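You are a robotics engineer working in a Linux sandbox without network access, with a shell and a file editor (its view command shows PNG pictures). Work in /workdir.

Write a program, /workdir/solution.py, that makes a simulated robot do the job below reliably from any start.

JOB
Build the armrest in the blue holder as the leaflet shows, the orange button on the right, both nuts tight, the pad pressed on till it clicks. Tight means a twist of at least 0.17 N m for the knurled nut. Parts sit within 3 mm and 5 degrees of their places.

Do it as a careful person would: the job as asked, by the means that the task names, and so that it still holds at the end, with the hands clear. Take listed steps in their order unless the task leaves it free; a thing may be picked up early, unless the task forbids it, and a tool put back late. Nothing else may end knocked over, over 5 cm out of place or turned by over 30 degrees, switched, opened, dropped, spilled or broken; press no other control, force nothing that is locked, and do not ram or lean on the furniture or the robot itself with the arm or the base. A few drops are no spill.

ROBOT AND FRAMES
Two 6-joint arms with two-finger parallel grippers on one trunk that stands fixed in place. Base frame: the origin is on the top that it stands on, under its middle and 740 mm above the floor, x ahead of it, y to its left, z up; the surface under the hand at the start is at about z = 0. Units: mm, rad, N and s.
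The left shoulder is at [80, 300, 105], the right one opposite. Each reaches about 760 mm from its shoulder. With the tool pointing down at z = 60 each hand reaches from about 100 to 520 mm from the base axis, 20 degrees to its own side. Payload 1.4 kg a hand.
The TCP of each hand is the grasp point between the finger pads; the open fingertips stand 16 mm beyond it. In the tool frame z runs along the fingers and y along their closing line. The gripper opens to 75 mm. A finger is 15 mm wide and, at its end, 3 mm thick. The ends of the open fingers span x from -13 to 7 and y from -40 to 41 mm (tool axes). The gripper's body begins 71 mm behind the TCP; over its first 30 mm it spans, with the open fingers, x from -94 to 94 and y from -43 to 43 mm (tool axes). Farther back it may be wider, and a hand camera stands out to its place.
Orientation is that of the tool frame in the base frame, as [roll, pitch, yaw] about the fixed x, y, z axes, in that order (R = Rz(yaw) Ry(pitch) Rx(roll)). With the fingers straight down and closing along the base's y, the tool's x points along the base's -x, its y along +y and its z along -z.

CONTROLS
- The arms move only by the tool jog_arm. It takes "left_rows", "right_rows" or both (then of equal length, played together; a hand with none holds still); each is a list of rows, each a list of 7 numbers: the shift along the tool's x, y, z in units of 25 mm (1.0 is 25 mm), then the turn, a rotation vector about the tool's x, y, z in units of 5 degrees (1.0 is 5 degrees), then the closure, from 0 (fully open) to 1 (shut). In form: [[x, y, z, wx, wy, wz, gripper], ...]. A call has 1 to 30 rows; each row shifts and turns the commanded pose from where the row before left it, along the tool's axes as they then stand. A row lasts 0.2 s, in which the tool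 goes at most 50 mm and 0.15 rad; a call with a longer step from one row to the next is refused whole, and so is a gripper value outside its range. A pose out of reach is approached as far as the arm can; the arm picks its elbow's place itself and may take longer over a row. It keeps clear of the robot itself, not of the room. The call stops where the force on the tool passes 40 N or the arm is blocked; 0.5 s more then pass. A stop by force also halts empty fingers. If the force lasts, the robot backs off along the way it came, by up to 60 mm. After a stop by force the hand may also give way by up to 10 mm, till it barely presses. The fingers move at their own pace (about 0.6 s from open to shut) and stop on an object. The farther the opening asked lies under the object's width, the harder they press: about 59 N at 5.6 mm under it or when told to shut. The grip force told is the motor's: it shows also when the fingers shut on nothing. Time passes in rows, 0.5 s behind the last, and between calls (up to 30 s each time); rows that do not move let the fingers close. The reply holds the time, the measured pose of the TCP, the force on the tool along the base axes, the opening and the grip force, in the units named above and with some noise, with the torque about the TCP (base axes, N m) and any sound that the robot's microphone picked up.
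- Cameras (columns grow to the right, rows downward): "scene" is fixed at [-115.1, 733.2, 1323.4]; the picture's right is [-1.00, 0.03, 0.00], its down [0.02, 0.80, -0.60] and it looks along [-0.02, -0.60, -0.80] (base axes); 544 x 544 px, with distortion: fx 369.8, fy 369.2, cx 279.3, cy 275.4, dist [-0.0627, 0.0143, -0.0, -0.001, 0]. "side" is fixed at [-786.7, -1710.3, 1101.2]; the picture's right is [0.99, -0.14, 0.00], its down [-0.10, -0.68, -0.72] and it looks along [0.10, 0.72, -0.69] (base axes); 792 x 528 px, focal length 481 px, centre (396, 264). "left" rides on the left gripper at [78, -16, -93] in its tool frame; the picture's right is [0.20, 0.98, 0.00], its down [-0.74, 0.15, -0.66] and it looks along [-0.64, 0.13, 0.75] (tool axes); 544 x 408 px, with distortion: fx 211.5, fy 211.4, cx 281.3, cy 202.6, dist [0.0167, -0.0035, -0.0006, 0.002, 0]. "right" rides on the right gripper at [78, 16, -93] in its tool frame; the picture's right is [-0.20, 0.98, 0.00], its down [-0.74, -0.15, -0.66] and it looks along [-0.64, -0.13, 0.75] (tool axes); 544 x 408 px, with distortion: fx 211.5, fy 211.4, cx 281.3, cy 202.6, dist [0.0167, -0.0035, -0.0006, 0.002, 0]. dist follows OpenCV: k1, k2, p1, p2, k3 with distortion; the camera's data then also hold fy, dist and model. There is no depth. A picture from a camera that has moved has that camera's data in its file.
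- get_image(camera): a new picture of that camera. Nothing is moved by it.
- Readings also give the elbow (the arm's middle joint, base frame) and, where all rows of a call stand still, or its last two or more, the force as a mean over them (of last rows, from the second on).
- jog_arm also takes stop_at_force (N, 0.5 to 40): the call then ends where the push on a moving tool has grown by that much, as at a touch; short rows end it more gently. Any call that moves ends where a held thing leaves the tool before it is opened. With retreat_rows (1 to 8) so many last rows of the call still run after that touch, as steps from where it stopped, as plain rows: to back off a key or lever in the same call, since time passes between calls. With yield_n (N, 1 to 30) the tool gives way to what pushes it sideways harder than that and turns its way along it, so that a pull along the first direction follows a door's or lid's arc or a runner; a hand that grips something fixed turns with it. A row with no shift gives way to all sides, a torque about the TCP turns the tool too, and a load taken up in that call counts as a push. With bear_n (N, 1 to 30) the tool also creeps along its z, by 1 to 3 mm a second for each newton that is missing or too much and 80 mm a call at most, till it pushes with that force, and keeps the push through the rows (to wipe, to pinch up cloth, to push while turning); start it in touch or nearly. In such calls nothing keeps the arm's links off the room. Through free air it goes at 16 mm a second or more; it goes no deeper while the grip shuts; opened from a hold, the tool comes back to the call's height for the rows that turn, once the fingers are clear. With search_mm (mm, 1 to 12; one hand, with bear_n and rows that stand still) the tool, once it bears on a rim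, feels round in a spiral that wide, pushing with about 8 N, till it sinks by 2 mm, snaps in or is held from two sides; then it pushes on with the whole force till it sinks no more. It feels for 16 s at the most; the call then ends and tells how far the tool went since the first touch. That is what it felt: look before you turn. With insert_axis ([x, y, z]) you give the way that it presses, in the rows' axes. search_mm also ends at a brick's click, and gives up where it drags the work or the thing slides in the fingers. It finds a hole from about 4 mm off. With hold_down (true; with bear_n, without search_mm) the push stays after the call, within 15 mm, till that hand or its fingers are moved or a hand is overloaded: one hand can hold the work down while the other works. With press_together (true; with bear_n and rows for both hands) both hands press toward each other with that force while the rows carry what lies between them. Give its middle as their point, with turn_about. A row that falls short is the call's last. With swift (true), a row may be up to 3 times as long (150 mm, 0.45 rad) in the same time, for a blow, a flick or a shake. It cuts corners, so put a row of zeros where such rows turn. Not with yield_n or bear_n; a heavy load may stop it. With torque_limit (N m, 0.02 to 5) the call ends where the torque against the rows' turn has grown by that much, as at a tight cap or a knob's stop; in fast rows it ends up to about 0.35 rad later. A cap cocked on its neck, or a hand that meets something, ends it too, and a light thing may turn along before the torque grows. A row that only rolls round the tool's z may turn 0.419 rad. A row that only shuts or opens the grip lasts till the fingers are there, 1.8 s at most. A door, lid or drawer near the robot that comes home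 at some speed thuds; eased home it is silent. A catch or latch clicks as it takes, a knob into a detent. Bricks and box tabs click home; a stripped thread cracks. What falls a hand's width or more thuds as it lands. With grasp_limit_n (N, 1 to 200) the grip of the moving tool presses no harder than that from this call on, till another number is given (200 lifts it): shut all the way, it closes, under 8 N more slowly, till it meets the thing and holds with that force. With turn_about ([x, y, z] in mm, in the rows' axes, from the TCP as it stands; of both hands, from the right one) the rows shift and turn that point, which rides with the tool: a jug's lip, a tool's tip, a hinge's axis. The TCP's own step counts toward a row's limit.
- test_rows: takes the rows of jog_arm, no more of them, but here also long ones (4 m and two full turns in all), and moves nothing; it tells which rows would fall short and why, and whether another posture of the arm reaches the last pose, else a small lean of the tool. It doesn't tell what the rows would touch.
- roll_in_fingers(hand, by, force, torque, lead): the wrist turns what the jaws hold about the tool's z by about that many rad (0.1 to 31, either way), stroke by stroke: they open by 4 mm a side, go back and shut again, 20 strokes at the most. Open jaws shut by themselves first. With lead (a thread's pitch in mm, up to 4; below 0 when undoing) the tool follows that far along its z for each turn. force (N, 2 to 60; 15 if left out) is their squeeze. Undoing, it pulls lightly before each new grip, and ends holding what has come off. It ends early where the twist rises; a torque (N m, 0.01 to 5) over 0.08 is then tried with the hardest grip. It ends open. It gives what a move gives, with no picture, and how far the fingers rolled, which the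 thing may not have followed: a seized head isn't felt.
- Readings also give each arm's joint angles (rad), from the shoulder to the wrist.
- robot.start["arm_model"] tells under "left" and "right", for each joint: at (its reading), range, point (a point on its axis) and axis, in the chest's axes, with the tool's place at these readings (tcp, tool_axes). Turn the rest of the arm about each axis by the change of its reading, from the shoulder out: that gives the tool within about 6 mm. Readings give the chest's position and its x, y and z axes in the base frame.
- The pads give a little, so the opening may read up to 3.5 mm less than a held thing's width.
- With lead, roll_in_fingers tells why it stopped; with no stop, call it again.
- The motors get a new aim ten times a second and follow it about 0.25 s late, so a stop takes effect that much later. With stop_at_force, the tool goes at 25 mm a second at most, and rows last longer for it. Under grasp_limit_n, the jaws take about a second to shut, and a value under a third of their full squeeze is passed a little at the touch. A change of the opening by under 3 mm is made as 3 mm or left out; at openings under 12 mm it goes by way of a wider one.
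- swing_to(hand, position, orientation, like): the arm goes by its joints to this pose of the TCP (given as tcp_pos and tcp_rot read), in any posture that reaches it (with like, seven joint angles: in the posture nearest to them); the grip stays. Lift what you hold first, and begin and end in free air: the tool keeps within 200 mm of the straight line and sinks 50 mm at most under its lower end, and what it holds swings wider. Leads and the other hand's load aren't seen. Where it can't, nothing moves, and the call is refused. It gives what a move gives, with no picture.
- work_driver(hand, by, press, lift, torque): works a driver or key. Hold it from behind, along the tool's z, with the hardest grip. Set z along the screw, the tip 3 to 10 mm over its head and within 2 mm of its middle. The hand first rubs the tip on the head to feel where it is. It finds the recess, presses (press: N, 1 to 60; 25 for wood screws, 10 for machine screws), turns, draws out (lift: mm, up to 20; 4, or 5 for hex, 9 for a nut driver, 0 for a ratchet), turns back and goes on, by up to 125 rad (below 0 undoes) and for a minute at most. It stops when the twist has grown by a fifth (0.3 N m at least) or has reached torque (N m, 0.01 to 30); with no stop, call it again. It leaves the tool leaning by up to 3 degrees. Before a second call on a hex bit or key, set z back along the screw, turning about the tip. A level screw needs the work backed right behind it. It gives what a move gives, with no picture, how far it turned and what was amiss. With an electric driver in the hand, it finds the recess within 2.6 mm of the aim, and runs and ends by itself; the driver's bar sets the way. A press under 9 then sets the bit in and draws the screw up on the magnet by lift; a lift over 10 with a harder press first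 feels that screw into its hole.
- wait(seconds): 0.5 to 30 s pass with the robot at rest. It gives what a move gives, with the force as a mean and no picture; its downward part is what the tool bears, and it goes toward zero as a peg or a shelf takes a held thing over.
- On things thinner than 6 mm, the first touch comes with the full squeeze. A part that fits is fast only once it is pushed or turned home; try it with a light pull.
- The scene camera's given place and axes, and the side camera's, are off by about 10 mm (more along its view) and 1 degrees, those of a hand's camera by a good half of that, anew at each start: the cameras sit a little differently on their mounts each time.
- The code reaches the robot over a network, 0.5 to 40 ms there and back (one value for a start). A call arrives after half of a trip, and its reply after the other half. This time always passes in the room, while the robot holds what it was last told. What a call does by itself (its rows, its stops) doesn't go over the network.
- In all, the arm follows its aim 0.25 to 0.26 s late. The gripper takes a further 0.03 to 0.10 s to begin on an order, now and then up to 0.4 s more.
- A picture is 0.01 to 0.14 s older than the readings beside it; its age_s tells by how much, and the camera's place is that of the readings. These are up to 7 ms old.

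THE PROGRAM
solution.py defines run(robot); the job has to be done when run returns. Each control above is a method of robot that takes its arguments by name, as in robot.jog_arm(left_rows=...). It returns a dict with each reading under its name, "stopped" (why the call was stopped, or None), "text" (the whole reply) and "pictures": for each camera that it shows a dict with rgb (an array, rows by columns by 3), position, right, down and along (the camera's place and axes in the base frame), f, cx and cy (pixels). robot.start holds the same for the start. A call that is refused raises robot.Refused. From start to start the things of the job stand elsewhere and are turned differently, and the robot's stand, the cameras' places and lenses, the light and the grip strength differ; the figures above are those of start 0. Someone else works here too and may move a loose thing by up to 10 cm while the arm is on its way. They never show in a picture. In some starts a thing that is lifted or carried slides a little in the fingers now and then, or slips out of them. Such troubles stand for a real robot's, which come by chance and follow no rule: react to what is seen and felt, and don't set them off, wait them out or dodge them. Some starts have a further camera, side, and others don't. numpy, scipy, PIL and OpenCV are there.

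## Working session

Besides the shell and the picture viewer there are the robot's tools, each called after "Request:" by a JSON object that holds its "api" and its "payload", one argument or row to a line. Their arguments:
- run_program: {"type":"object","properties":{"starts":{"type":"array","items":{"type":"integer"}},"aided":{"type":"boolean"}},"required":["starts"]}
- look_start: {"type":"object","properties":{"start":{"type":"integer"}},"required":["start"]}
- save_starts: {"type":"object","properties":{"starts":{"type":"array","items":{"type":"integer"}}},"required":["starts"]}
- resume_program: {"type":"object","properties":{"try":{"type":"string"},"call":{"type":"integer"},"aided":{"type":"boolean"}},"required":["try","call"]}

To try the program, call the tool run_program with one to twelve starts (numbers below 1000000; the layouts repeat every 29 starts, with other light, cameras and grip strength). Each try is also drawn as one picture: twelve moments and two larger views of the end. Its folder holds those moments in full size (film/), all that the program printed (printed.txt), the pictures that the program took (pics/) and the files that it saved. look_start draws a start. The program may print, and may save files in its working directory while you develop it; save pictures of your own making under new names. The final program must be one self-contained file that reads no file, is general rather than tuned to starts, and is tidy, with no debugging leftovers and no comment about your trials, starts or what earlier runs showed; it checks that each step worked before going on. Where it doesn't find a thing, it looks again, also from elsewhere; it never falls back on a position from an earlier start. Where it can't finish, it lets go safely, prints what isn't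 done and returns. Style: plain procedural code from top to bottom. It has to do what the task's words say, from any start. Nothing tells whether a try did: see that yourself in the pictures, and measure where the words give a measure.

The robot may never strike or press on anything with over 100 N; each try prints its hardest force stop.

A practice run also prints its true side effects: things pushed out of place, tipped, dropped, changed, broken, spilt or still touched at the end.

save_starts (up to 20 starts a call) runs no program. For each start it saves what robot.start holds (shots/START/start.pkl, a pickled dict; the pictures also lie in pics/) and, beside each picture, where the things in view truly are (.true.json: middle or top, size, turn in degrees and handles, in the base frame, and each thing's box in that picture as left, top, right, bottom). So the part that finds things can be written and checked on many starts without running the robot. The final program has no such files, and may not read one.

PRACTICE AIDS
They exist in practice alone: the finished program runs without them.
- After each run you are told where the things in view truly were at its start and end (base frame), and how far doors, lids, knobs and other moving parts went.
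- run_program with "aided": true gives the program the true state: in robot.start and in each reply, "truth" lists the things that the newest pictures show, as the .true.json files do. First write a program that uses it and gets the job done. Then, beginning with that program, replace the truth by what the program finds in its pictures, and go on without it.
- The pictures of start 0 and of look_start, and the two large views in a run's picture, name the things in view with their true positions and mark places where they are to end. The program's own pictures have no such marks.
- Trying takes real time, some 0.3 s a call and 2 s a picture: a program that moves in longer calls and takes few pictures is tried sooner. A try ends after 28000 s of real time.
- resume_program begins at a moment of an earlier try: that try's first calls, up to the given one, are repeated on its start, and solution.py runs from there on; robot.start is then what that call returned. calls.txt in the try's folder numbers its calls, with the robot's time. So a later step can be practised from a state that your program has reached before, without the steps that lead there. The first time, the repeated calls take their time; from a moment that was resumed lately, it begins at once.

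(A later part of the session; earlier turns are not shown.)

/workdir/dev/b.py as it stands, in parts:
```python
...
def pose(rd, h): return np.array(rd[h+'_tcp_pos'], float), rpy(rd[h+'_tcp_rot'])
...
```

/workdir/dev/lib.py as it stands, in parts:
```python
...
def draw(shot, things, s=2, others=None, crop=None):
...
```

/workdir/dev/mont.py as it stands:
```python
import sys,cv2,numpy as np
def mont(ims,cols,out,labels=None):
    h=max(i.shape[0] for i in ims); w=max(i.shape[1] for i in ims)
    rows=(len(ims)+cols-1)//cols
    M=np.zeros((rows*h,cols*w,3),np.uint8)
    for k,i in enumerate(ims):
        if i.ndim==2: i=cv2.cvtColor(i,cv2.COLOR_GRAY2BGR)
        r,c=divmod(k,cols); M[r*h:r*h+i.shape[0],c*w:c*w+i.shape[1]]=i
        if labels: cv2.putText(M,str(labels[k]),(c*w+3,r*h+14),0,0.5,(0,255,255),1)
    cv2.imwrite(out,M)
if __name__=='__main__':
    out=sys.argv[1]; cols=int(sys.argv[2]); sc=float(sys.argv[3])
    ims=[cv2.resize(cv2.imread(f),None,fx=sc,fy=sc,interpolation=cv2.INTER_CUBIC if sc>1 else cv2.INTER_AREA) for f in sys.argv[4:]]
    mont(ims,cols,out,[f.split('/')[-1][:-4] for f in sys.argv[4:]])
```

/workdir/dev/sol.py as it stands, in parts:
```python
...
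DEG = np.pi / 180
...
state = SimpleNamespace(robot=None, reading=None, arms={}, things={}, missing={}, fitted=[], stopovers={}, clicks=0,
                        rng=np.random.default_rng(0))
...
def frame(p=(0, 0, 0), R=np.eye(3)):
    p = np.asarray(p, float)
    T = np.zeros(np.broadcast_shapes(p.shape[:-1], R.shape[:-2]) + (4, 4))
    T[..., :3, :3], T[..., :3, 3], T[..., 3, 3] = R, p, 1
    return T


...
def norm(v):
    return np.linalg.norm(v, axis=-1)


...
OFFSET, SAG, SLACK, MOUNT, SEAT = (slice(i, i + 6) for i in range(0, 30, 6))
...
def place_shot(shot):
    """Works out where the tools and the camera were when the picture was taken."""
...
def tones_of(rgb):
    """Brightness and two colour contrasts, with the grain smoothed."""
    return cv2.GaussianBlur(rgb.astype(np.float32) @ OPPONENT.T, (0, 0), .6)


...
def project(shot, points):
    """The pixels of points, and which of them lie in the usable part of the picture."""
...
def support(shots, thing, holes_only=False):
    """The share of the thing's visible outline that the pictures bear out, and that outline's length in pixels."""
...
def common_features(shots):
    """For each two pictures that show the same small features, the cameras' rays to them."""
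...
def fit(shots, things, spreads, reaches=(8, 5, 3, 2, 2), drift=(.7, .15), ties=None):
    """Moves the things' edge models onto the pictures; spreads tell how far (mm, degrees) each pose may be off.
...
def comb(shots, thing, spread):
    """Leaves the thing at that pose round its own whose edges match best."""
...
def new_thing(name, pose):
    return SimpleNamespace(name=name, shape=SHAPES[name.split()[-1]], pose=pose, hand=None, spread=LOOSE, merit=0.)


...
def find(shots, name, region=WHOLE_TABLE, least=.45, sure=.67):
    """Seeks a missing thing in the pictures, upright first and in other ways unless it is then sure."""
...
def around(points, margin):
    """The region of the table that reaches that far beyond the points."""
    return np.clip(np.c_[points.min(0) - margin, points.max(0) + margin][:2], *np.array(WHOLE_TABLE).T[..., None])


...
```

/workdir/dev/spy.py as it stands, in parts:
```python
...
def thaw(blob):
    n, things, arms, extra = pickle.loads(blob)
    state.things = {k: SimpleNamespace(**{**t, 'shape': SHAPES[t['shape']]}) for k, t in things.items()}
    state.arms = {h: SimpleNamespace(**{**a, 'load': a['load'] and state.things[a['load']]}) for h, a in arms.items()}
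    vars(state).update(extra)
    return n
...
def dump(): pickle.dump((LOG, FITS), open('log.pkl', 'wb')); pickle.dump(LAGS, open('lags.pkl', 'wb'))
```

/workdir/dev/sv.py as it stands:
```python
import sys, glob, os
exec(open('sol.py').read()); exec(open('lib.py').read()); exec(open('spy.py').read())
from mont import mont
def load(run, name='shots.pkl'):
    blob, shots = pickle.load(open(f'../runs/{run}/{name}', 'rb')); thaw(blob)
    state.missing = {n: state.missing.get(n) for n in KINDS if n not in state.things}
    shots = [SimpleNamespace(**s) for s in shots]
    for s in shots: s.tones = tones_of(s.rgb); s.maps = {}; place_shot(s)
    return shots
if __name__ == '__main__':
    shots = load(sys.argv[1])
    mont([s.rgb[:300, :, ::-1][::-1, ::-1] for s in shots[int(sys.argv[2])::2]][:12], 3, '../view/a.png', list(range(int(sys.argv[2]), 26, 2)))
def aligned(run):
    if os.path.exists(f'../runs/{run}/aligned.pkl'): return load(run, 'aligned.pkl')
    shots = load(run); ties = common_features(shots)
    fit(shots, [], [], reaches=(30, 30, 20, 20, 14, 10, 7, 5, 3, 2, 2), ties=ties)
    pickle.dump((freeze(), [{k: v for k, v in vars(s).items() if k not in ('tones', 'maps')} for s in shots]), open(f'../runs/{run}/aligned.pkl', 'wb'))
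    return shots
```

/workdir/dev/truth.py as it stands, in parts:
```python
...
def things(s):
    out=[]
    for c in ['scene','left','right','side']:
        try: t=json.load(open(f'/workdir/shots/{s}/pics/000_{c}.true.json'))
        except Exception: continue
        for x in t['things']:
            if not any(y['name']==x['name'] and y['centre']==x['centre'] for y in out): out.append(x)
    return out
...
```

View /workdir/runs/031_start117/film.png

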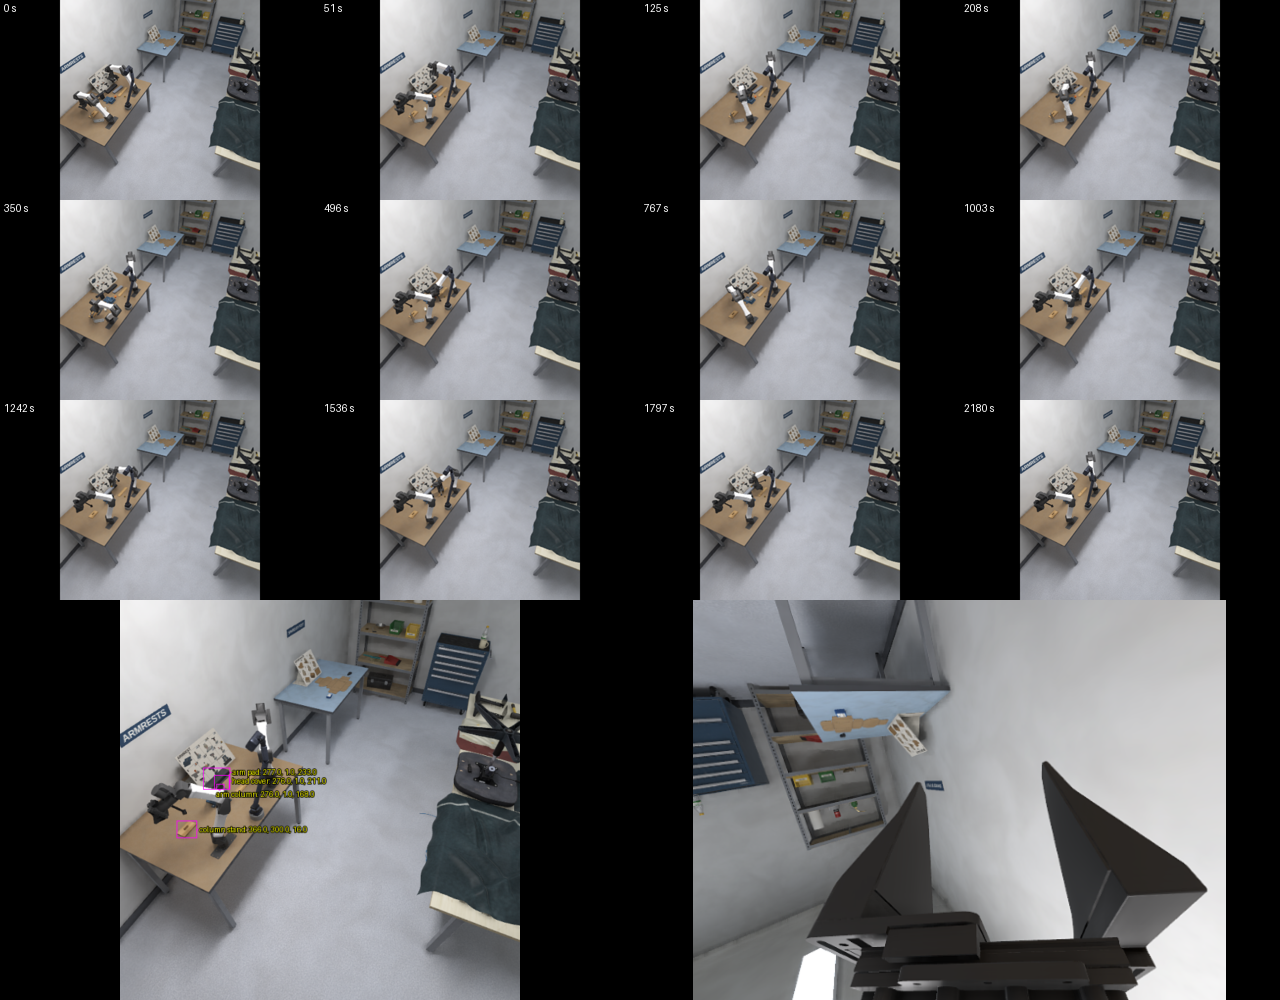

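```bash
cd /workdir/runs; cat 031_start129/printed.txt | tail -5; ls 031_start129 | head -30; tail -12 031_start129/log.txt | cut -c1-200; echo; grep -v "guide\|stroke" 031_start117/log.txt | cut -c1-190 | tail -75
```

```text
calls.txt
ck_bracket.pkl
ck_bracket_held.pkl
ck_column_held.pkl
ck_sleeve.pkl
ck_sleeve_held.pkl
ck_survey.pkl
film
film.png
find_107_bra.pkl
find_210_col.pkl
find_256_col.pkl
find_322_col.pkl
find_354_col.pkl
find_392_col.pkl
find_436_col.pkl
log.txt
pics
printed.txt
shots.pkl
solution.py
Trying again: there is no place to put the column down.
  column     160  | [127 -36  68] y-123 t0 c0.30 s0.15 m0.04 | [100 -50  68] y46 t0 c0.30 s0.15 m0.04 | [ 90 -19  29] y-164 t84L c0.26 s0.18 m0.04
Trying again: the column is not where it was.
  in hand [  0.43 595.27] [-0.18 -0.17 -0.67 -0.04  0.37 -0.19] 323
Trying again: there is no place to put the column down.
  in hand [  0.43 596.69] [ 0.62 -0.01 -1.   -0.    0.19  0.02] 325
Trying again: there is no place to put the column down.
  in hand [  0.43 590.25] [-0.52 -0.26 -1.12 -0.1   0.7  -0.14] 327
Trying again: there is no place to put the column down.
  column     170  | [-77 180  68] y151 t0 c0.29 s0.12 m0.03 | [-79 192  68] y-5 t0 c0.29 s0.12 m0.03 | [279  24  68] y-101 t0 c0.29 s0.11 m0.03
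  column     186  | [256  40  82] y-113 t0L c0.27 s0.16 m0.04 | [227  76  85] y68 t1L c0.27 s0.15 m0.04 | [ 125 -230   68] y-175 t0 c0.24 s0.15 m0.04
  column     211  | [ 297 -665   68] y-166 t0 c0.33 s0.21 m0.07 | [ 137 -513   68] y-80 t0 c0.30 s0.20 m0.06 | [  92 -561   67] y-39 t0 c0.36 s0.16 m0.06

== checkpoint cover call 530 t 954.0 cpu 184
  first nut  186  | [ 166 -274    7] y-13 t0 c0.66 s0.73 m0.48 | [ 167 -275    5] y-135 t35L c0.61 s0.44 m0.23 | [ 166 -274   11] y35 t90 c0.53 s0.23 m0.10
  inspect first nut right 3 [ 166.07 -273.81    6.78] 0 False 0.73
move first nut right 8.5 21.8 [185.32 -71.65   0.  ] [ 0.17  0.   -0.98]
  pick first nut [  0.88 126.55] [-0.17  0.64 -0.33 -0.    0.01 -0.01] 539
  pick first nut [  0.83 149.61] [ 0.92  0.42 -0.23 -0.01  0.01  0.06] 541
  width 21.3 [-1.36 -0.22  1.58  0.   -0.    0.  ]
  in hand [  0.85 109.15] [ 0.13 -0.2   2.47  0.34  0.39  0.06] 545
  in hand [  0.65 107.32] [-1.17 -0.14  1.51  0.01  0.5   0.  ] 548
  on table [-0.21  0.1   3.26 -0.01  0.    0.  ]
  first nut  195  | [186 -74   6] y-46 t0 c0.52 s0.46 m0.24 | [187 -78   9] y56 t37L c0.53 s0.27 m0.12 | [188 -72  11] y-76 t90 c0.52 s0.21 m0.09
  inspect first nut right 3 [185.9  -74.45   6.31] 0 False 0.46
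move first nut left 3.7 21.8 None [-0.64  0.   -0.77]
Trying again: no free way for the left arm.
  first nut  207  | [186 -76   7] y-24 t0 c0.59 s0.46 m0.27 | [186 -73   9] y9 t34L c0.53 s0.37 m0.17 | [186 -78  10] y169 t90 c0.50 s0.32 m0.14
  inspect first nut right 3 [186.46 -75.69   6.65] 0 False 0.46
move first nut left 3.5 21.8 None [-0.64  0.   -0.77]
Trying again: no free way for the left arm.
  first nut  218  | [185 -73   6] y121 t0 c0.66 s0.58 m0.38 | [188 -73   9] y-53 t36L c0.58 s0.40 m0.20 | [185 -72  12] y-174 t90 c0.55 s0.20 m0.09
  inspect first nut right 3 [185.4  -73.45   5.68] 0 False 0.58
move first nut left 4.5 21.8 None [-0.57  0.   -0.82]
  pick first nut [  0.9  116.21] [-0.2  -1.06  0.63  0.03 -0.   -0.06] 579
  pick first nut [  0.83 130.33] [ 0.25 -1.3   0.97  0.07  0.02 -0.09] 581
  width 21.8 [ 0.54 -0.15 -0.8   0.01  0.   -0.  ]
  in hand [ 0.93 89.84] [-1.43 -0.06  0.32  0.07  0.75 -0.05] 585
== checkpoint first nut_held call 585 t 1105.4 cpu 226
  seated first nut [-0.87  1.   -0.63] [  0.8  236.29]
== checkpoint first nut_loose call 610 t 1127.6 cpu 232
== checkpoint first nut call 716 t 1374.5 cpu 233
  second nut 237  | [ 162 -156   11] y-117 t34L c0.52 s0.40 m0.18 | [ 163 -156    6] y51 t0 c0.56 s0.30 m0.17 | [ 163 -157   11] y47 t90 c0.52 s0.32 m0.14
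Trying again: the second nut is not where it was.
  second nut 243  | [ 164 -156    6] y-113 t0 c0.56 s0.70 m0.39
  second nut 244  | [ 164 -156    6] y-155 t0 c0.56 s0.28 m0.16 | [ 162 -152    4] y15 t34L c0.55 s0.34 m0.16 | [ 164 -156   10] y41 t90 c0.52 s0.29 m0.13
Trying again: the second nut is not where it was.
  second nut 253  | [ 163 -157    7] y-105 t0 c0.59 s0.72 m0.42
  second nut 256  | [ 165 -153   13] y167 t36L c0.54 s0.30 m0.14 | [ 164 -155   10] y18 t90 c0.52 s0.29 m0.13 | [ 162 -157    5] y37 t0 c0.51 s0.22 m0.11
Trying again: the second nut is not where it was.
  second nut 266  | [ 163 -157    7] y152 t0 c0.61 s0.72 m0.44
  second nut 268  | [ 163 -155   10] y-134 t36L c0.58 s0.37 m0.18 | [ 163 -158    6] y-134 t0 c0.60 s0.20 m0.12 | [ 163 -158   10] y28 t90 c0.52 s0.25 m0.11
Trying again: the second nut is not where it was.
  second nut 276  | [ 162 -157    6] y-8 t0 c0.51 s0.64 m0.33 | [ 163 -158    9] y113 t34L c0.48 s0.47 m0.19 | [ 160 -156   10] y-112 t90 c0.49 s0.38 m0.16
  second nut 279  | [ 163 -155    5] y54 t0 c0.63 s0.39 m0.25 | [ 164 -155   14] y82 t36L c0.55 s0.33 m0.15 | [ 164 -156   10] y48 t90 c0.51 s0.33 m0.14
Trying again: the second nut is not where it was.
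  second nut 289  | [ 164 -157    6] y-29 t0 c0.58 s0.52 m0.30 | [ 164 -158   11] y14 t39L c0.53 s0.44 m0.20 | [ 168 -158   10] y71 t90 c0.49 s0.36 m0.15
  second nut 292  | [ 165 -156    6] y130 t0 c0.53 s0.39 m0.20 | [ 161 -155   11] y-142 t35L c0.51 s0.31 m0.13 | [ 162 -154   11] y12 t90 c0.47 s0.29 m0.11
Trying again: the second nut is not where it was.
  second nut 299  | [ 165 -157    7] y52 t0 c0.64 s0.70 m0.45
  second nut 301  | [ 165 -157    6] y-22 t0 c0.63 s0.58 m0.37 | [ 161 -155   10] y71 t90 c0.56 s0.38 m0.18 | [ 161 -154   11] y-91 t35L c0.59 s0.32 m0.16
  inspect second nut right 3 [ 165.34 -156.99    6.46] 0 False 0.58
move second nut left 3.7 21.8 None [-0.64  0.   -0.77]
  pick second nut [  0.85 114.97] [-0.74 -0.78  0.26  0.01  0.   -0.04] 907
  pick second nut [  0.73 130.35] [-1.04 -0.1   0.13 -0.01 -0.   -0.14] 911
  width 21.6 [-0.08  0.57 -2.13  0.01  0.    0.01]
  in hand [ 0.91 94.5 ] [-0.34  0.08 -0.36 -0.11  0.13  0.09] 918
== checkpoint second nut_held call 918 t 1856.9 cpu 304
  seated second nut [-1.35 -0.23 -0.18] [  0.59 214.74]
== checkpoint second nut_loose call 937 t 1874.5 cpu 305
== checkpoint second nut call 1033 t 2102.9 cpu 306
  inspect pad right 3 [ 448.39 -205.62   14.58] 0 False 0.85
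move pad right 4.0 58.0 None [-0.64  0.   -0.77]
  pick pad [  0.85 385.63] [ 0.22  0.14  1.19 -0.04 -0.07 -0.35] 1042
  pick pad [  0.82 344.51] [-1.04 -0.1   1.24 -0.27  0.02 -0.04] 1044
  width 57.6 [-0.8  -0.27 -0.57  0.03 -0.01  0.  ]
  in hand [  0.84 284.  ] [ 0.05  0.15  1.01 -0.15 -1.7  -0.27] 1049
== checkpoint pad_held call 1049 t 2130.9 cpu 308
  in hand [  0.81 287.69] [-0.08  0.12  0.05  0.03  0.96 -0.02] 1054
  seated pad [ 0.79 -0.45 -2.  ] [  0.86 609.41]
== checkpoint pad_loose call 1071 t 2152.9 cpu 309
  press 0 [3.1, -2.4, 5.9] [ 0.58 -1.65  0.61] 0
  press 12 [2.1, -2.4, 14.3] [-0.98 -0.14 -1.9 ] 0
  press 19 [0.4, -0.7, 17.0] [-2.43  1.13 -5.41] 0
   SOUND 1082 heard: snap
  press 25 [-0.6, -0.7, 18.6] [ -3.04   0.19 -10.71] 1
== checkpoint pad call 1084 t 2175.2 cpu 309
ALL DONE
```

```bash
cd /workdir/dev; export OPENBLAS_NUM_THREADS=1; ls ../runs/031_start117/find* | xargs -n1 basename | tr '\n' ' '; cat > fv.py <<'EOF'
"""fv.py RUN file name [x y z] : crops round a place in the shots of a find file, with the best candidate drawn"""
from sv import *
def crops(run, f, name, at=None, half=45, s=3, go=True):
    shots = load(run, f); last = state.missing.get(name); state.missing[name] = last
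    at = np.array(at, float) if at is not None else last.mean(0)
    if go: find(shots, name, around(at[None], 35), least=0, sure=1)
    ims = []
    for sh in shots:
        if not project(sh, at[None])[1][0]: continue
        ims.append(draw(sh, [state.things[name]] if name in state.things else [], s, crop=(at, 2 * half, 2 * half)))
        print(sh.hand, sh.motors.round(1), round(norm(sh.pose[:3, 3] - at)), np.array(support([sh], state.things[name])) if name in state.things else '')
    return ims
if __name__ == '__main__':
    ims = []
    for a in sys.argv[3:]:
        ims += crops(sys.argv[1], a, sys.argv[2])[:6]
    mont(ims, 6, '../view/a.png', list(range(len(ims))))
EOF
f=($(ls ../runs/031_start117/find*sec* | xargs -n1 basename)); python fv.py 031_start117 "second nut" ${f[0]} ${f[2]} ${f[4]} ${f[6]}
```

```text
find_111_but.pkl find_127_but.pkl find_150_but.pkl find_165_but.pkl find_188_but.pkl find_202_but.pkl find_298_sle.pkl find_319_sle.pkl find_327_sle.pkl find_423_but.pkl find_458_spr.pkl find_537_fir.pkl find_559_fir.pkl find_566_fir.pkl find_574_fir.pkl find_723_sec.pkl find_746_sec.pkl find_752_sec.pkl find_777_sec.pkl find_783_sec.pkl find_807_sec.pkl find_813_sec.pkl find_836_sec.pkl find_842_sec.pkl find_865_sec.pkl find_871_sec.pkl find_88_but.pkl find_895_sec.pkl find_902_sec.pkl   second nut 2  | [ 162 -156   11] y-123 t35L c0.52 s0.42 m0.19 | [ 163 -156    6] y-113 t0 c0.57 s0.31 m0.17 | [ 166 -156   11] y66 t90 c0.52 s0.26 m0.12Traceback (most recent call last):
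  File "/workdir/dev/fv.py", line 16, in <module>
    ims += crops(sys.argv[1], a, sys.argv[2])[:6]
           ~~~~~^^^^^^^^^^^^^^^^^^^^^^^^^^^^^
  File "/workdir/dev/fv.py", line 11, in crops
    print(sh.hand, sh.motors.round(1), round(norm(sh.pose[:3, 3] - at)), np.array(support([sh], state.things[name])) if name in state.things else '')
                   ^^^^^^^^^
AttributeError: 'types.SimpleNamespace' object has no attribute 'motors'
```

View /workdir/view/a.png

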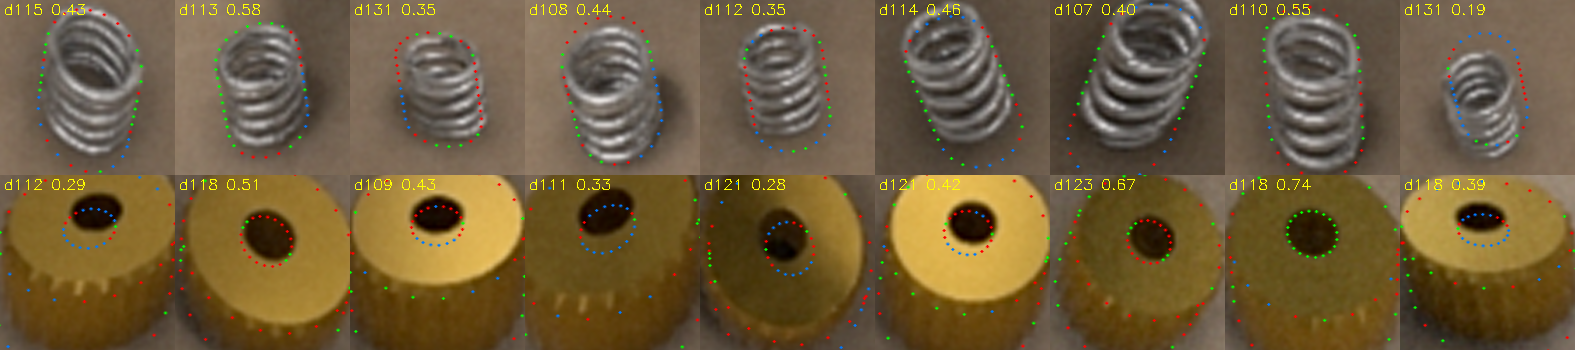

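```bash
cd /workdir/dev; export OPENBLAS_NUM_THREADS=1; sed -i 's/sh.motors.round/sh.stances[sh.hand].motors.round/' fv.py; f=($(ls ../runs/031_start117/find*sec* | xargs -n1 basename)); python fv.py 031_start117 "second nut" ${f[0]} ${f[2]} ${f[4]} ${f[6]}; python - <<'EOF'
from sv import *
for r in ('031_start117','031_start116','031_start127'):
    thaw(open(f'../runs/{r}/ck_survey.pkl','rb').read())
    for h,a in state.arms.items(): print(r,h,a.errors[OFFSET]/DEG,a.errors[SAG]*1e3,a.errors[SLACK]*1e3,a.errors[MOUNT]/(1,1,1,DEG,DEG,DEG),a.errors[SEAT]/(1,1,1,DEG,DEG,DEG))
EOF
```

```text
  second nut 2  | [ 162 -156   11] y-123 t35L c0.52 s0.42 m0.19 | [ 163 -156    6] y-113 t0 c0.57 s0.31 m0.17 | [ 166 -156   11] y66 t90 c0.52 s0.26 m0.12
right [ 1.  -0.4  2.5  0.8  1.1 -0.9] 104 [  0.3  201.98]
right [ 1.1 -0.4  2.4  1.   1.2 -1.6] 115 [  0.42 184.81]
right [ 0.8 -0.5  2.5  0.9  2.   1.3] 105 [  0.42 184.34]
  second nut 3  | [ 162 -152    8] y17 t37L c0.55 s0.37 m0.17 | [ 164 -157    6] y-171 t0 c0.57 s0.29 m0.17 | [ 164 -156   10] y43 t90 c0.52 s0.28 m0.12
right [ 0.9 -0.6  2.6  0.5  1.4 -0.8] 103 [  0.23 188.19]
right [ 1.  -0.2  2.3  0.8  1.4 -0.6] 109 [  0.47 180.8 ]
right [ 1.1 -0.3  2.4  1.2  2.3  1.8] 100 [  0.29 182.95]
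  second nut 4  | [ 166 -155   11] y179 t35L c0.54 s0.31 m0.14 | [ 162 -157    6] y35 t0 c0.51 s0.23 m0.12 | [ 165 -160   12] y-14 t90 c0.53 s0.26 m0.12
right [ 1.  -0.5  2.6  0.6  1.3 -1. ] 100 [  0.22 184.45]
right [ 1.1 -0.2  2.4  0.8  1.5 -0.7] 108 [  0.21 201.34]
right [ 0.7 -0.3  2.3  1.   1.9  1.4] 120 [  0.46 180.82]
  second nut 5  | [ 163 -155   10] y-133 t36L c0.57 s0.36 m0.18 | [ 163 -157    6] y168 t0 c0.61 s0.26 m0.16 | [ 163 -158   11] y19 t90 c0.51 s0.27 m0.12
right [ 0.9 -0.3  2.4  0.9  1.  -1.2] 108 [  0.2 178.1]
right [ 1.1 -0.3  2.4  0.6  1.6 -0.6] 104 [  0.36 210.63]
right [ 1.  -0.7  2.7  0.8  2.2  1.6] 97 [  0.43 188.4 ]
031_start117 left [-1.25  0.45  0.46  2.75 -0.99  1.63] [ 0.    0.64  0.46  7.98 18.45 -0.  ] [-2.16 -0.78 -0.23 -1.07 -2.1  -3.19] [-6.28  4.16 -1.36 -0.44 -0.19 -0.34] [ 2.94  1.9  -0.61  0.06 -0.89  0.  ]
031_start117 right [ 0.8  -0.09  0.55 -1.81 -0.52 -0.16] [-0.    1.31  0.43  7.23 20.36 -0.  ] [-1.51 -0.4   0.04 -1.37 -2.13 -2.3 ] [-3.87 -4.18  2.97  0.9   0.78  0.03] [-3.71 -2.14  1.52  0.08 -0.78  0.  ]
031_start116 left [ 1.5   0.46  0.09 -2.89  0.43 -0.7 ] [ 0.    0.7  -0.01  8.93 19.88 -0.  ] [-1.78 -0.28 -0.3  -0.97 -1.91 -2.35] [ 1.5  -2.39 -5.09 -0.5   0.3   0.2 ] [-4.5   1.86  2.53  0.15 -0.76 -0.  ]
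031_start116 right [-1.97  0.11  0.31  2.09 -2.19  0.21] [ 0.    1.19  0.26 11.72 24.06 -0.  ] [-1.73 -1.29 -0.22 -1.08 -2.44 -2.17] [-3.32 -2.36 -2.64  0.36  0.5   0.18] [ 3.72 -1.77 -2.64 -0.06 -0.89 -0.  ]
031_start127 left [-0.54  0.73 -0.07  1.95 -1.33 -1.38] [-0.    0.61  0.93  5.54 19.88 -0.  ] [-1.51 -0.55 -0.29 -0.74 -2.39 -1.8 ] [ 0.36  0.85  1.32  0.62  0.06 -0.28] [ 0.16 -0.53 -2.81  0.07 -1.4   0.  ]
031_start127 right [-0.06  0.29  0.45  2.42  0.16 -2.08] [ 0.    1.03  0.23 10.6  18.11  0.  ] [-2.43 -0.91 -0.05 -0.85 -1.54 -1.52] [ 0.46 -4.67 -0.71  0.33  0.1  -0.29] [-0.48  0.7  -0.65 -0.2  -0.98 -0.  ]
```

View /workdir/view/a.png

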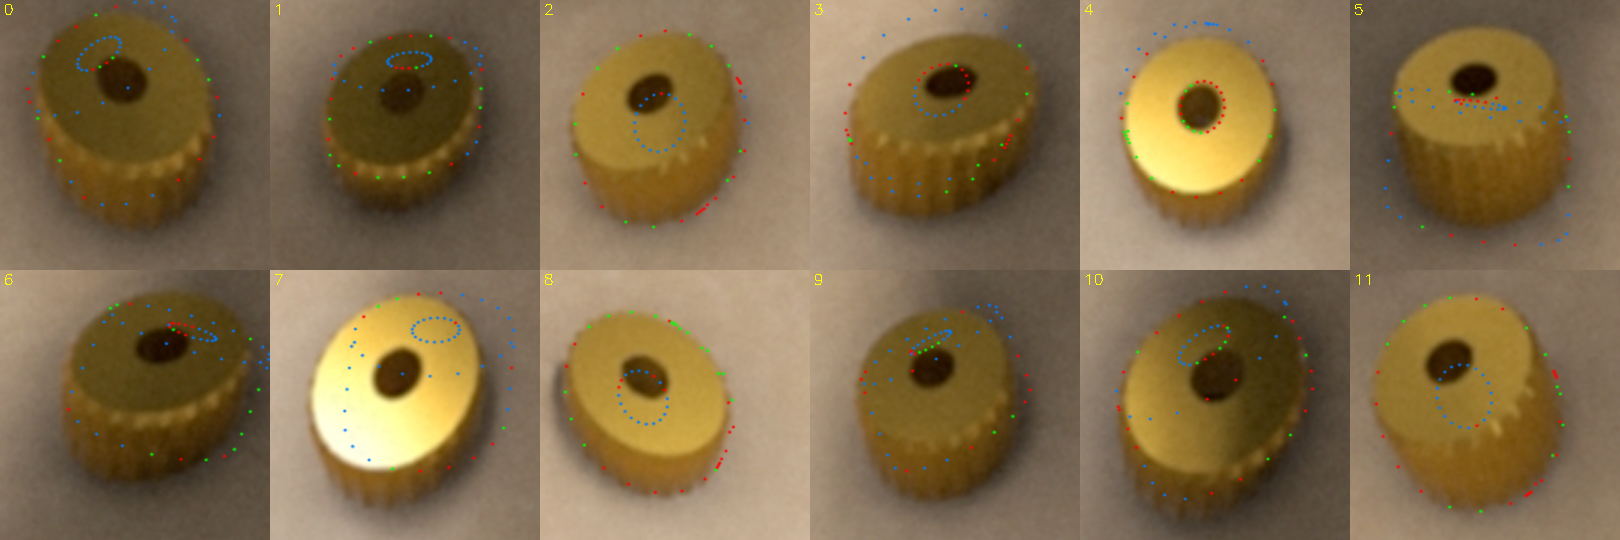

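```bash
cd /workdir/dev; export OPENBLAS_NUM_THREADS=1; cat > cal.py <<'EOF'
from sv import *
run='031_start117'
fs=sorted(glob.glob(f'../runs/{run}/find*sec*'))
S=[]
for f in fs:
    S+=[s for s in load(run,os.path.basename(f))]
at=np.array((165,-157,0.)); nut=new_thing('second nut',frame(at))
S=[s for s in S if project(s,at[None])[1][0]]
def offs(S):
    out=[]
    for s in S:
        t=new_thing('second nut',nut.pose); comb([s],t,(3,3,.01,.01,.01,.01)); fit([s],[t],[(3,3,.05,.05,.05,.05)],reaches=(3,2,2),drift=(.01,.01))
        out.append(np.r_[s.hand=='left',s.stances[s.hand].motors,norm(s.pose[:3,3]-at),t.pose[:2,3]-nut.pose[:2,3],support([s],t)[0]])
    return np.array(out)
O=offs(S); C=O[:,7]<150
print(O[C].round(1)); print('far',O[~C][:,8:10].mean(0),O[~C][:,8:10].std(0),len(O[~C]))
pickle.dump([{k:v for k,v in vars(s).items() if k not in('tones','maps')} for s in S],open('/tmp/S.pkl','wb'))
EOF
python cal.py; cat calls.py | head -20; grep -n "spring" ../runs/031_start116/log.txt | cut -c1-200 | head -40
```

```text
[[  0.    1.   -0.4   2.5   0.8   1.1  -0.9 108.6  -2.5   3.1   0.7]
 [  0.    1.1  -0.4   2.4   1.    1.2  -1.6 119.3  -4.    0.7   0.7]
 [  0.    0.8  -0.5   2.5   0.9   2.    1.3 109.3   3.1   0.1   0.7]
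 [  0.    0.9  -0.6   2.6   0.5   1.4  -0.8 106.7  -2.2   4.8   0.7]
 [  0.    1.   -0.2   2.3   0.8   1.4  -0.6 114.8  -2.9   2.4   0.8]
 [  0.    1.1  -0.3   2.4   1.2   2.3   1.8 104.7   2.1  -2.4   0.7]
 [  0.    1.   -0.5   2.6   0.6   1.3  -1.  104.8  -2.9   5.6   0.7]
 [  0.    1.1  -0.2   2.4   0.8   1.5  -0.7 114.5  -3.3   1.6   0.7]
 [  0.    0.7  -0.3   2.3   1.    1.9   1.4 125.7   2.4   0.2   0.8]
 [  0.    0.9  -0.3   2.4   0.9   1.   -1.2 112.6  -4.1   1.9   0.8]
 [  0.    1.1  -0.3   2.4   0.6   1.6  -0.6 109.6  -2.3   1.5   0.7]
 [  0.    1.   -0.7   2.7   0.8   2.2   1.6 102.9   2.7  -0.7   0.6]
 [  1.    1.4   0.2   2.3  -0.3   2.3   1.8 115.3  -3.2  -0.8   0.7]
 [  0.    1.   -0.8   2.7   0.7   2.1   0.9 107.7   3.9   3.3   0.6]
 [  0.    0.9  -0.6   2.5   1.    2.1   1.7 118.2   2.4  -1.1   0.7]
 [  0.    1.   -0.2   2.3   0.9   1.2  -0.8 117.4  -2.4   0.9   0.8]
 [  0.    1.2  -0.8   2.7   0.7   1.4  -1.2 115.4  -4.3  -2.8   0.7]
 [  0.    0.7  -0.3   2.4   1.    0.8  -1.2 105.1  -3.7   3.5   0.6]
 [  0.    1.   -0.3   2.3   1.    2.    1.1 129.3   1.3   1.1   0.8]
 [  0.    0.9  -0.4   2.3   1.1   2.2   1.7 129.3   0.9  -0.1   0.8]
 [  0.    0.7  -0.5   2.5   1.    1.9   1.9 114.6   0.7  -1.2   0.8]
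 [  0.    0.9  -0.3   2.4   1.1   2.1   1.3 110.4   0.9   0.8   0.7]
 [  0.    0.8  -0.4   2.5   0.9   0.9  -1.8 103.   -3.2   1.6   0.7]]
far [-1.33 -0.27] [1.72 1.83] 58
"""calls.py RUN first last: command lag and unusual text of the calls"""
exec(open('replay.py').read().split("if __name__")[0])
d=rundir(sys.argv[1]); L,F=pickle.load(open(d+'/log.pkl','rb'))
thaw(F[0]['state'])
for x in L:
    if not int(sys.argv[2])<=x['n']<=int(sys.argv[3]) or x['name']=='get_image': continue
    r=x['r']
    odd=[l for l in r['text'].split('\n') if not l.startswith(('t:','left_','right_','chest','left joints','right joints'))]
    hs=[h for h in HANDS if x['kw'].get(h+'_rows') or x['kw'].get('hand')==h] or HANDS
    for h in hs:
        T=frame(r[h+'_tcp_pos'],Rotation.from_euler('xyz',r[h+'_tcp_rot']).as_matrix())
        print(x['n'],r['t'],h[0],len(x['kw'].get(h+'_rows',[])),'m',solve_joints(h,T,True),'p',r[h+'_tcp_pos'],'F',r[h+'_ft_force'],r[h+'_ft_torque'],r[h+'_width'],r[h+'_gripper_force'],*odd)
85:  spring     111  | [462 -57   5] y76 t0 c0.66 s0.51 m0.33 | [461 -57   6] y-120 t90 c0.64 s0.39 m0.21
86:  inspect spring right 3 [461.62 -56.72   5.37] 0 False 0.51
87:move spring left 3.4 10.8 None [-0.64  0.   -0.77]
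88:  pick spring [ 0.67 58.89] [ 1.32  0.05  0.22 -0.    0.01  0.02] 299
89:  pick spring [ 0.6  65.96] [ 0.1  -0.03  0.21 -0.    0.    0.02] 302
92:== checkpoint spring_held call 309 t 487.5 cpu 114
94:  guide spring [ -2.2  -1.  -17.4  -0.2  -0.2  -0.3] [[0.13, 0.63], [0.88, 0.91]] 314
96:  guide spring [-0.7  0.2 -8.9 -0.7 -1.1  0.9] [[0.03, 0.3], [0.85, 0.87]] 317
98:  guide spring [-1.3  1.4 -1.1 -0.7 -0.7  1.9] [[0.06, 0.34], [0.73, 0.87]] 320
99:  seated spring [ 0.54 -0.8  -0.05] [ 0.44 88.79]
100:  seated spring [ 0.38 -0.62  0.73] [  0.32 270.58]
101:  spring     137  | [406  37   7] y80 t0L c0.26 s0.76 m0.10 | [339  54   6] y177 t90L c0.35 s0.48 m0.07 | [341  60   2] y87 t4L c0.20 s0.50 m0.05
102:  spring     138 
103:Trying again: the spring is not where it was.
104:  spring     148  | [324 -70   5] y90 t90L c0.35 s0.61 m0.09 | [278  39   3] y2 t2L c0.25 s0.66 m0.08 | [327 -60  18] y-96 t0 c0.35 s0.18 m0.06
105:  spring     152  | [329 -66  17] y-56 t0 c0.33 s0.34 m0.11 | [330 -64  17] y160 t90 c0.33 s0.23 m0.07
106:Trying again: the spring is not where it was.
107:  spring     168  | [339  53   7] y19 t90L c0.41 s0.56 m0.10 | [322  55   7] y-164 t0L c0.35 s0.47 m0.08 | [339  55   6] y109 t0L c0.29 s0.51 m0.07
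108:  spring     169  | [333  56   5] y72 t2L c0.28 s0.50 m0.07 | [328  57  17] y4 t90 c0.33 s0.21 m0.06
109:  inspect spring left 3 [333.12  55.96   5.13] 2 True 0.5
110:Trying again: no hand can take the spring to its seat.
111:  spring     177  | [332  55   6] y171 t3L c0.38 s0.65 m0.12 | [333  58  16] y-91 t90 c0.36 s0.29 m0.09
112:  inspect spring left 3 [331.82  55.23   6.22] 3 True 0.65
113:Trying again: no hand can take the spring to its seat.
114:  spring     183  | [333  56   5] y-15 t1L c0.41 s0.49 m0.10 | [333  56   6] y43 t89L c0.36 s0.40 m0.06 | [314  37   5] y-167 t90L c0.20 s0.00 m0.00
115:  inspect spring left 3 [333.44  55.6    4.8 ] 1 True 0.49
116:Trying again: no hand can take the spring to its seat.
117:  spring     189  | [332  56   3] y-107 t2L c0.44 s0.71 m0.16 | [332  58  16] y104 t90 c0.37 s0.20 m0.06
118:  inspect spring left 3 [332.41  55.72   3.39] 2 True 0.71
119:Trying again: no hand can take the spring to its seat.
120:  spring     196  | [335  55  17] y30 t0 c0.37 s0.18 m0.07 | [336  55  17] y-105 t90 c0.31 s0.15 m0.04
121:Trying again: the spring is not where it was.
122:  spring     205  | [324 -69   1] y150 t1L c0.28 s0.79 m0.11 | [363 -52   5] y76 t1L c0.26 s0.62 m0.08 | [336 -71   4] y-97 t89L c0.29 s0.64 m0.08
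123:  spring     207  | [329 -65   7] y-168 t1L c0.39 s0.45 m0.09 | [337 -62  17] y1 t90 c0.35 s0.13 m0.04
124:  inspect spring right 3 [329.08 -65.13   6.94] 1 True 0.45
125:Trying again: no hand can take the spring to its seat.
126:  spring     214  | [330 -64   6] y-76 t2L c0.43 s0.50 m0.11 | [335 -67  17] y178 t90 c0.37 s0.14 m0.05 | [322 -58   5] y70 t1L c0.26 s0.17 m0.02
127:  inspect spring right 3 [329.89 -64.48   5.92] 2 True 0.5
128:Trying again: no hand can take the spring to its seat.
129:  spring     222  | [330 -64   6] y37 t0L c0.39 s0.52 m0.10 | [335 -67  16] y-2 t90 c0.31 s0.16 m0.04 | [318 -56   6] y-168 t90L c0.26 s0.10 m0.01
```

```bash
cd /workdir/dev; export OPENBLAS_NUM_THREADS=1; cat > cal2.py <<'EOF'
from sv import *
run='031_start117'
S0=load(run); thaw(open(f'../runs/{run}/ck_survey.pkl','rb').read())
S=[SimpleNamespace(**s) for s in pickle.load(open('/tmp/S.pkl','rb'))]
for s in S: s.tones=tones_of(s.rgb); s.maps={}; place_shot(s)
at=np.array((165,-157,0.)); S=[s for s in S if norm(s.pose[:3,3]-at)<150 and s.hand=='right']
nut=min((state.things[n] for n in ('first nut','second nut')),key=lambda t:norm(t.pose[:3,3]-at))
allthings=dict(state.things)
def offs(S):
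    out=[]; state.things={}
    for s in S:
        for st in s.stances.values(): st.drift=np.zeros(6)
        place_shot(s)
        t=new_thing('second nut',frame(at)); comb([s],t,(3,3,.01,.01,.01,.01)); fit([s],[t],[(3,3,.05,.05,.05,.05)],reaches=(3,2,2),drift=(.01,.01))
        out.append(t.pose[:2,3]-at[:2])
    state.things=dict(allthings); out=np.array(out); print('mean',out.mean(0),'std',out.std(0))
def show():
    a=state.arms['right']; print(a.errors[OFFSET]/DEG,a.errors[SAG]*1e3,a.errors[SLACK]*1e3,a.errors[MOUNT]/(1,1,1,DEG,DEG,DEG),a.errors[SEAT]/(1,1,1,DEG,DEG,DEG))
show(); offs(S)
ties=common_features(S0); print(len(S0),sum(len(t[2]) for t in ties))
T=common_features(S); print('close ties',len(T),sum(len(t[2]) for t in T))
things=[t for t in state.things.values() if t.name not in('leaflet','wall')]
import types
_ve=visible_edges
def visible_edges(shot,thing):
    i,o=_ve(shot,thing)
    if any(shot is s for s in S) and thing is not nut and thing.hand is None: return i[:0],o[:0]
    return i,o
for k in range(2):
    fit(S0+S[:6],things,[np.multiply(t.spread,(10,10,.45,1,1,2)) for t in things],(10,8,6,4,3,2,2),ties=ties); show()
print('drifts',np.array([s.stances[s.hand].drift[:3] for s in S[:6]]).round(1).tolist(), np.array([s.stances[s.hand].drift for s in S0]).std(0)/(1,1,1,DEG,DEG,DEG))
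offs(S)
EOF
time python cal2.py; grep -n "spring\|SOUND" ../runs/031_start122/log.txt | cut -c1-170 | head -36
```

```text
[ 0.8  -0.09  0.55 -1.81 -0.52 -0.16] [-0.    1.31  0.43  7.23 20.36 -0.  ] [-1.51 -0.4   0.04 -1.37 -2.13 -2.3 ] [-3.87 -4.18  2.97  0.9   0.78  0.03] [-3.71 -2.14  1.52  0.08 -0.78  0.  ]
mean [-0.79  1.14] std [2.72 2.09]
26 2684
close ties 120 1805
[ 0.91 -0.02  0.44 -1.83 -0.46  0.06] [-0.    0.99  1.29  5.62 27.49  0.  ] [-1.57 -0.37  0.28 -1.46 -1.86 -2.44] [-3.7  -4.63  2.55  0.78  0.79 -0.11] [-3.24 -2.17  0.99  0.08 -0.87  0.  ]
[ 0.93 -0.05  0.44 -1.92 -0.46  0.05] [-0.    1.06  1.63  5.81 27.55  0.  ] [-1.57 -0.35  0.38 -1.48 -1.84 -2.52] [-3.59 -4.64  2.41  0.77  0.77 -0.11] [-3.11 -2.18  1.4   0.06 -0.85  0.  ]
drifts [[0.8, -0.2, -0.5], [0.6, 0.5, -0.5], [-1.9, -0.1, -0.5], [0.6, -1.1, -0.9], [1.4, -1.0, -0.3], [-1.3, 1.4, -0.4]] [0.55 0.46 0.37 0.09 0.09 0.17]
mean [-1.04  0.17] std [1.81 1.61]
93:  spring     135  | [119 -93   6] y-57 t0 c0.24 s0.26 m0.06 | [119 -98   6] y-179 t90 c0.24 s0.09 m0.02
94:Trying again: the spring is not where it was.
95:  spring     142  | [ 110 -158    7] y53 t0 c0.64 s0.52 m0.34 | [ 111 -157    5] y152 t90 c0.63 s0.39 m0.21
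96:  spring     144  | [ 109 -159    6] y15 t0 c0.60 s0.54 m0.32 | [ 110 -158    6] y27 t90 c0.61 s0.30 m0.16
97:  inspect spring right 3 [ 109.26 -159.29    6.36] 0 False 0.54
98:move spring left 3.3 10.8 None [-0.64  0.   -0.77]
99:  pick spring [ 0.56 60.35] [ 0.73 -0.17 -0.04 -0.    0.01 -0.01] 362
100:  pick spring [ 0.6  69.23] [-0.29  0.28 -0.1  -0.   -0.   -0.02] 364
103:== checkpoint spring_held call 368 t 574.8 cpu 147
104:  guide spring [  4.2  -4.  -20.    0.4   0.1  -0.6] [[0.85, 0.16], [0.92, 0.36]] 373
105:  guide spring [ 1.5 -1.5 -8.4  0.4  0.   0.1] [[0.57, 0.35], [0.91, 0.44]] 376
107:  guide spring [ 1.   0.3 -9.6  0.9  1.1  1. ] [[0.48, 0.34], [0.91, 0.38]] 379
108:  guide spring [ 0.5  0.2 -0.2 -0.3  0.2  1.5] [[0.78, 0.02], [0.93, 0.43]] 382
109:  seated spring [-0.41  0.39  0.11] [ 0.51 94.92]
110:  seated spring [-0.72 -1.41  1.76] [  0.33 293.21]
111:  spring     160  | [335 259   7] y162 t0L c0.43 s0.58 m0.12 | [329 259  17] y107 t90 c0.46 s0.19 m0.07 | [344 259   5] y100 t90 c0.43 s0.13 m0.02
112:  spring     161  | [333 261   5] y-56 t1L c0.55 s0.85 m0.23 | [333 261   3] y-113 t90L c0.47 s0.60 m0.12
113:  inspect spring left 3 [333.09 261.07   4.82] 1 True 0.85
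114:move spring left 7.9 10.8 [ 235.77 -108.98    0.  ] [ 0.26  0.   -0.97]
115:  pick spring [ 0.74 26.79] [-0.46 -0.03  0.    0.21 -1.26 -0.04] 427
116:  pick spring [ 0.71 31.35] [-0.03 -0.03 -0.12  0.28  0.22 -0.14] 429
118:Trying again: the spring is not between the fingers.
119:  spring     167  | [333 261   4] y123 t2L c0.50 s0.74 m0.18 | [333 261   4] y-144 t89L c0.42 s0.67 m0.12
120:  inspect spring left 3 [332.94 260.79   3.87] 2 True 0.74
121:move spring left 7.7 10.8 [304.43 365.62   0.  ] [ 0.26  0.   -0.97]
122:  pick spring [ 0.77 26.19] [-0.38  0.3   0.12 -0.79 -0.88  0.05] 442
123:  pick spring [ 0.69 27.28] [-0.12  0.64  0.22 -1.74 -0.21  0.05] 444
125:Trying again: the spring is not between the fingers.
126:  spring     173  | [333 261   5] y138 t1L c0.49 s0.80 m0.20 | [333 261   4] y-116 t91L c0.44 s0.73 m0.14 | [326 265   6] y177 t89L c0.27 s0.29 m0.03
127:  inspect spring left 3 [332.75 260.54   4.64] 1 True 0.8
128:move spring left 7.3 10.8 [271.66 441.98   0.  ] [ 0.42  0.   -0.91]
129:  pick spring [ 0.86 28.58] [-0.04  0.28 -0.05 -0.82 -0.1  -0.02] 457
130:  pick spring [ 0.88 32.56] [ 0.37  0.3  -0.21 -0.89  1.06 -0.01] 459
132:Trying again: the spring is not between the fingers.
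133:  spring     179  | [326 255   4] y-171 t0L c0.22 s0.18 m0.02 | [315 251   6] y100 t90 c0.20 s0.18 m0.02
134:Trying again: the spring is not where it was.
real	0m14.653s
user	0m14.671s
sys	0m0.305s
```

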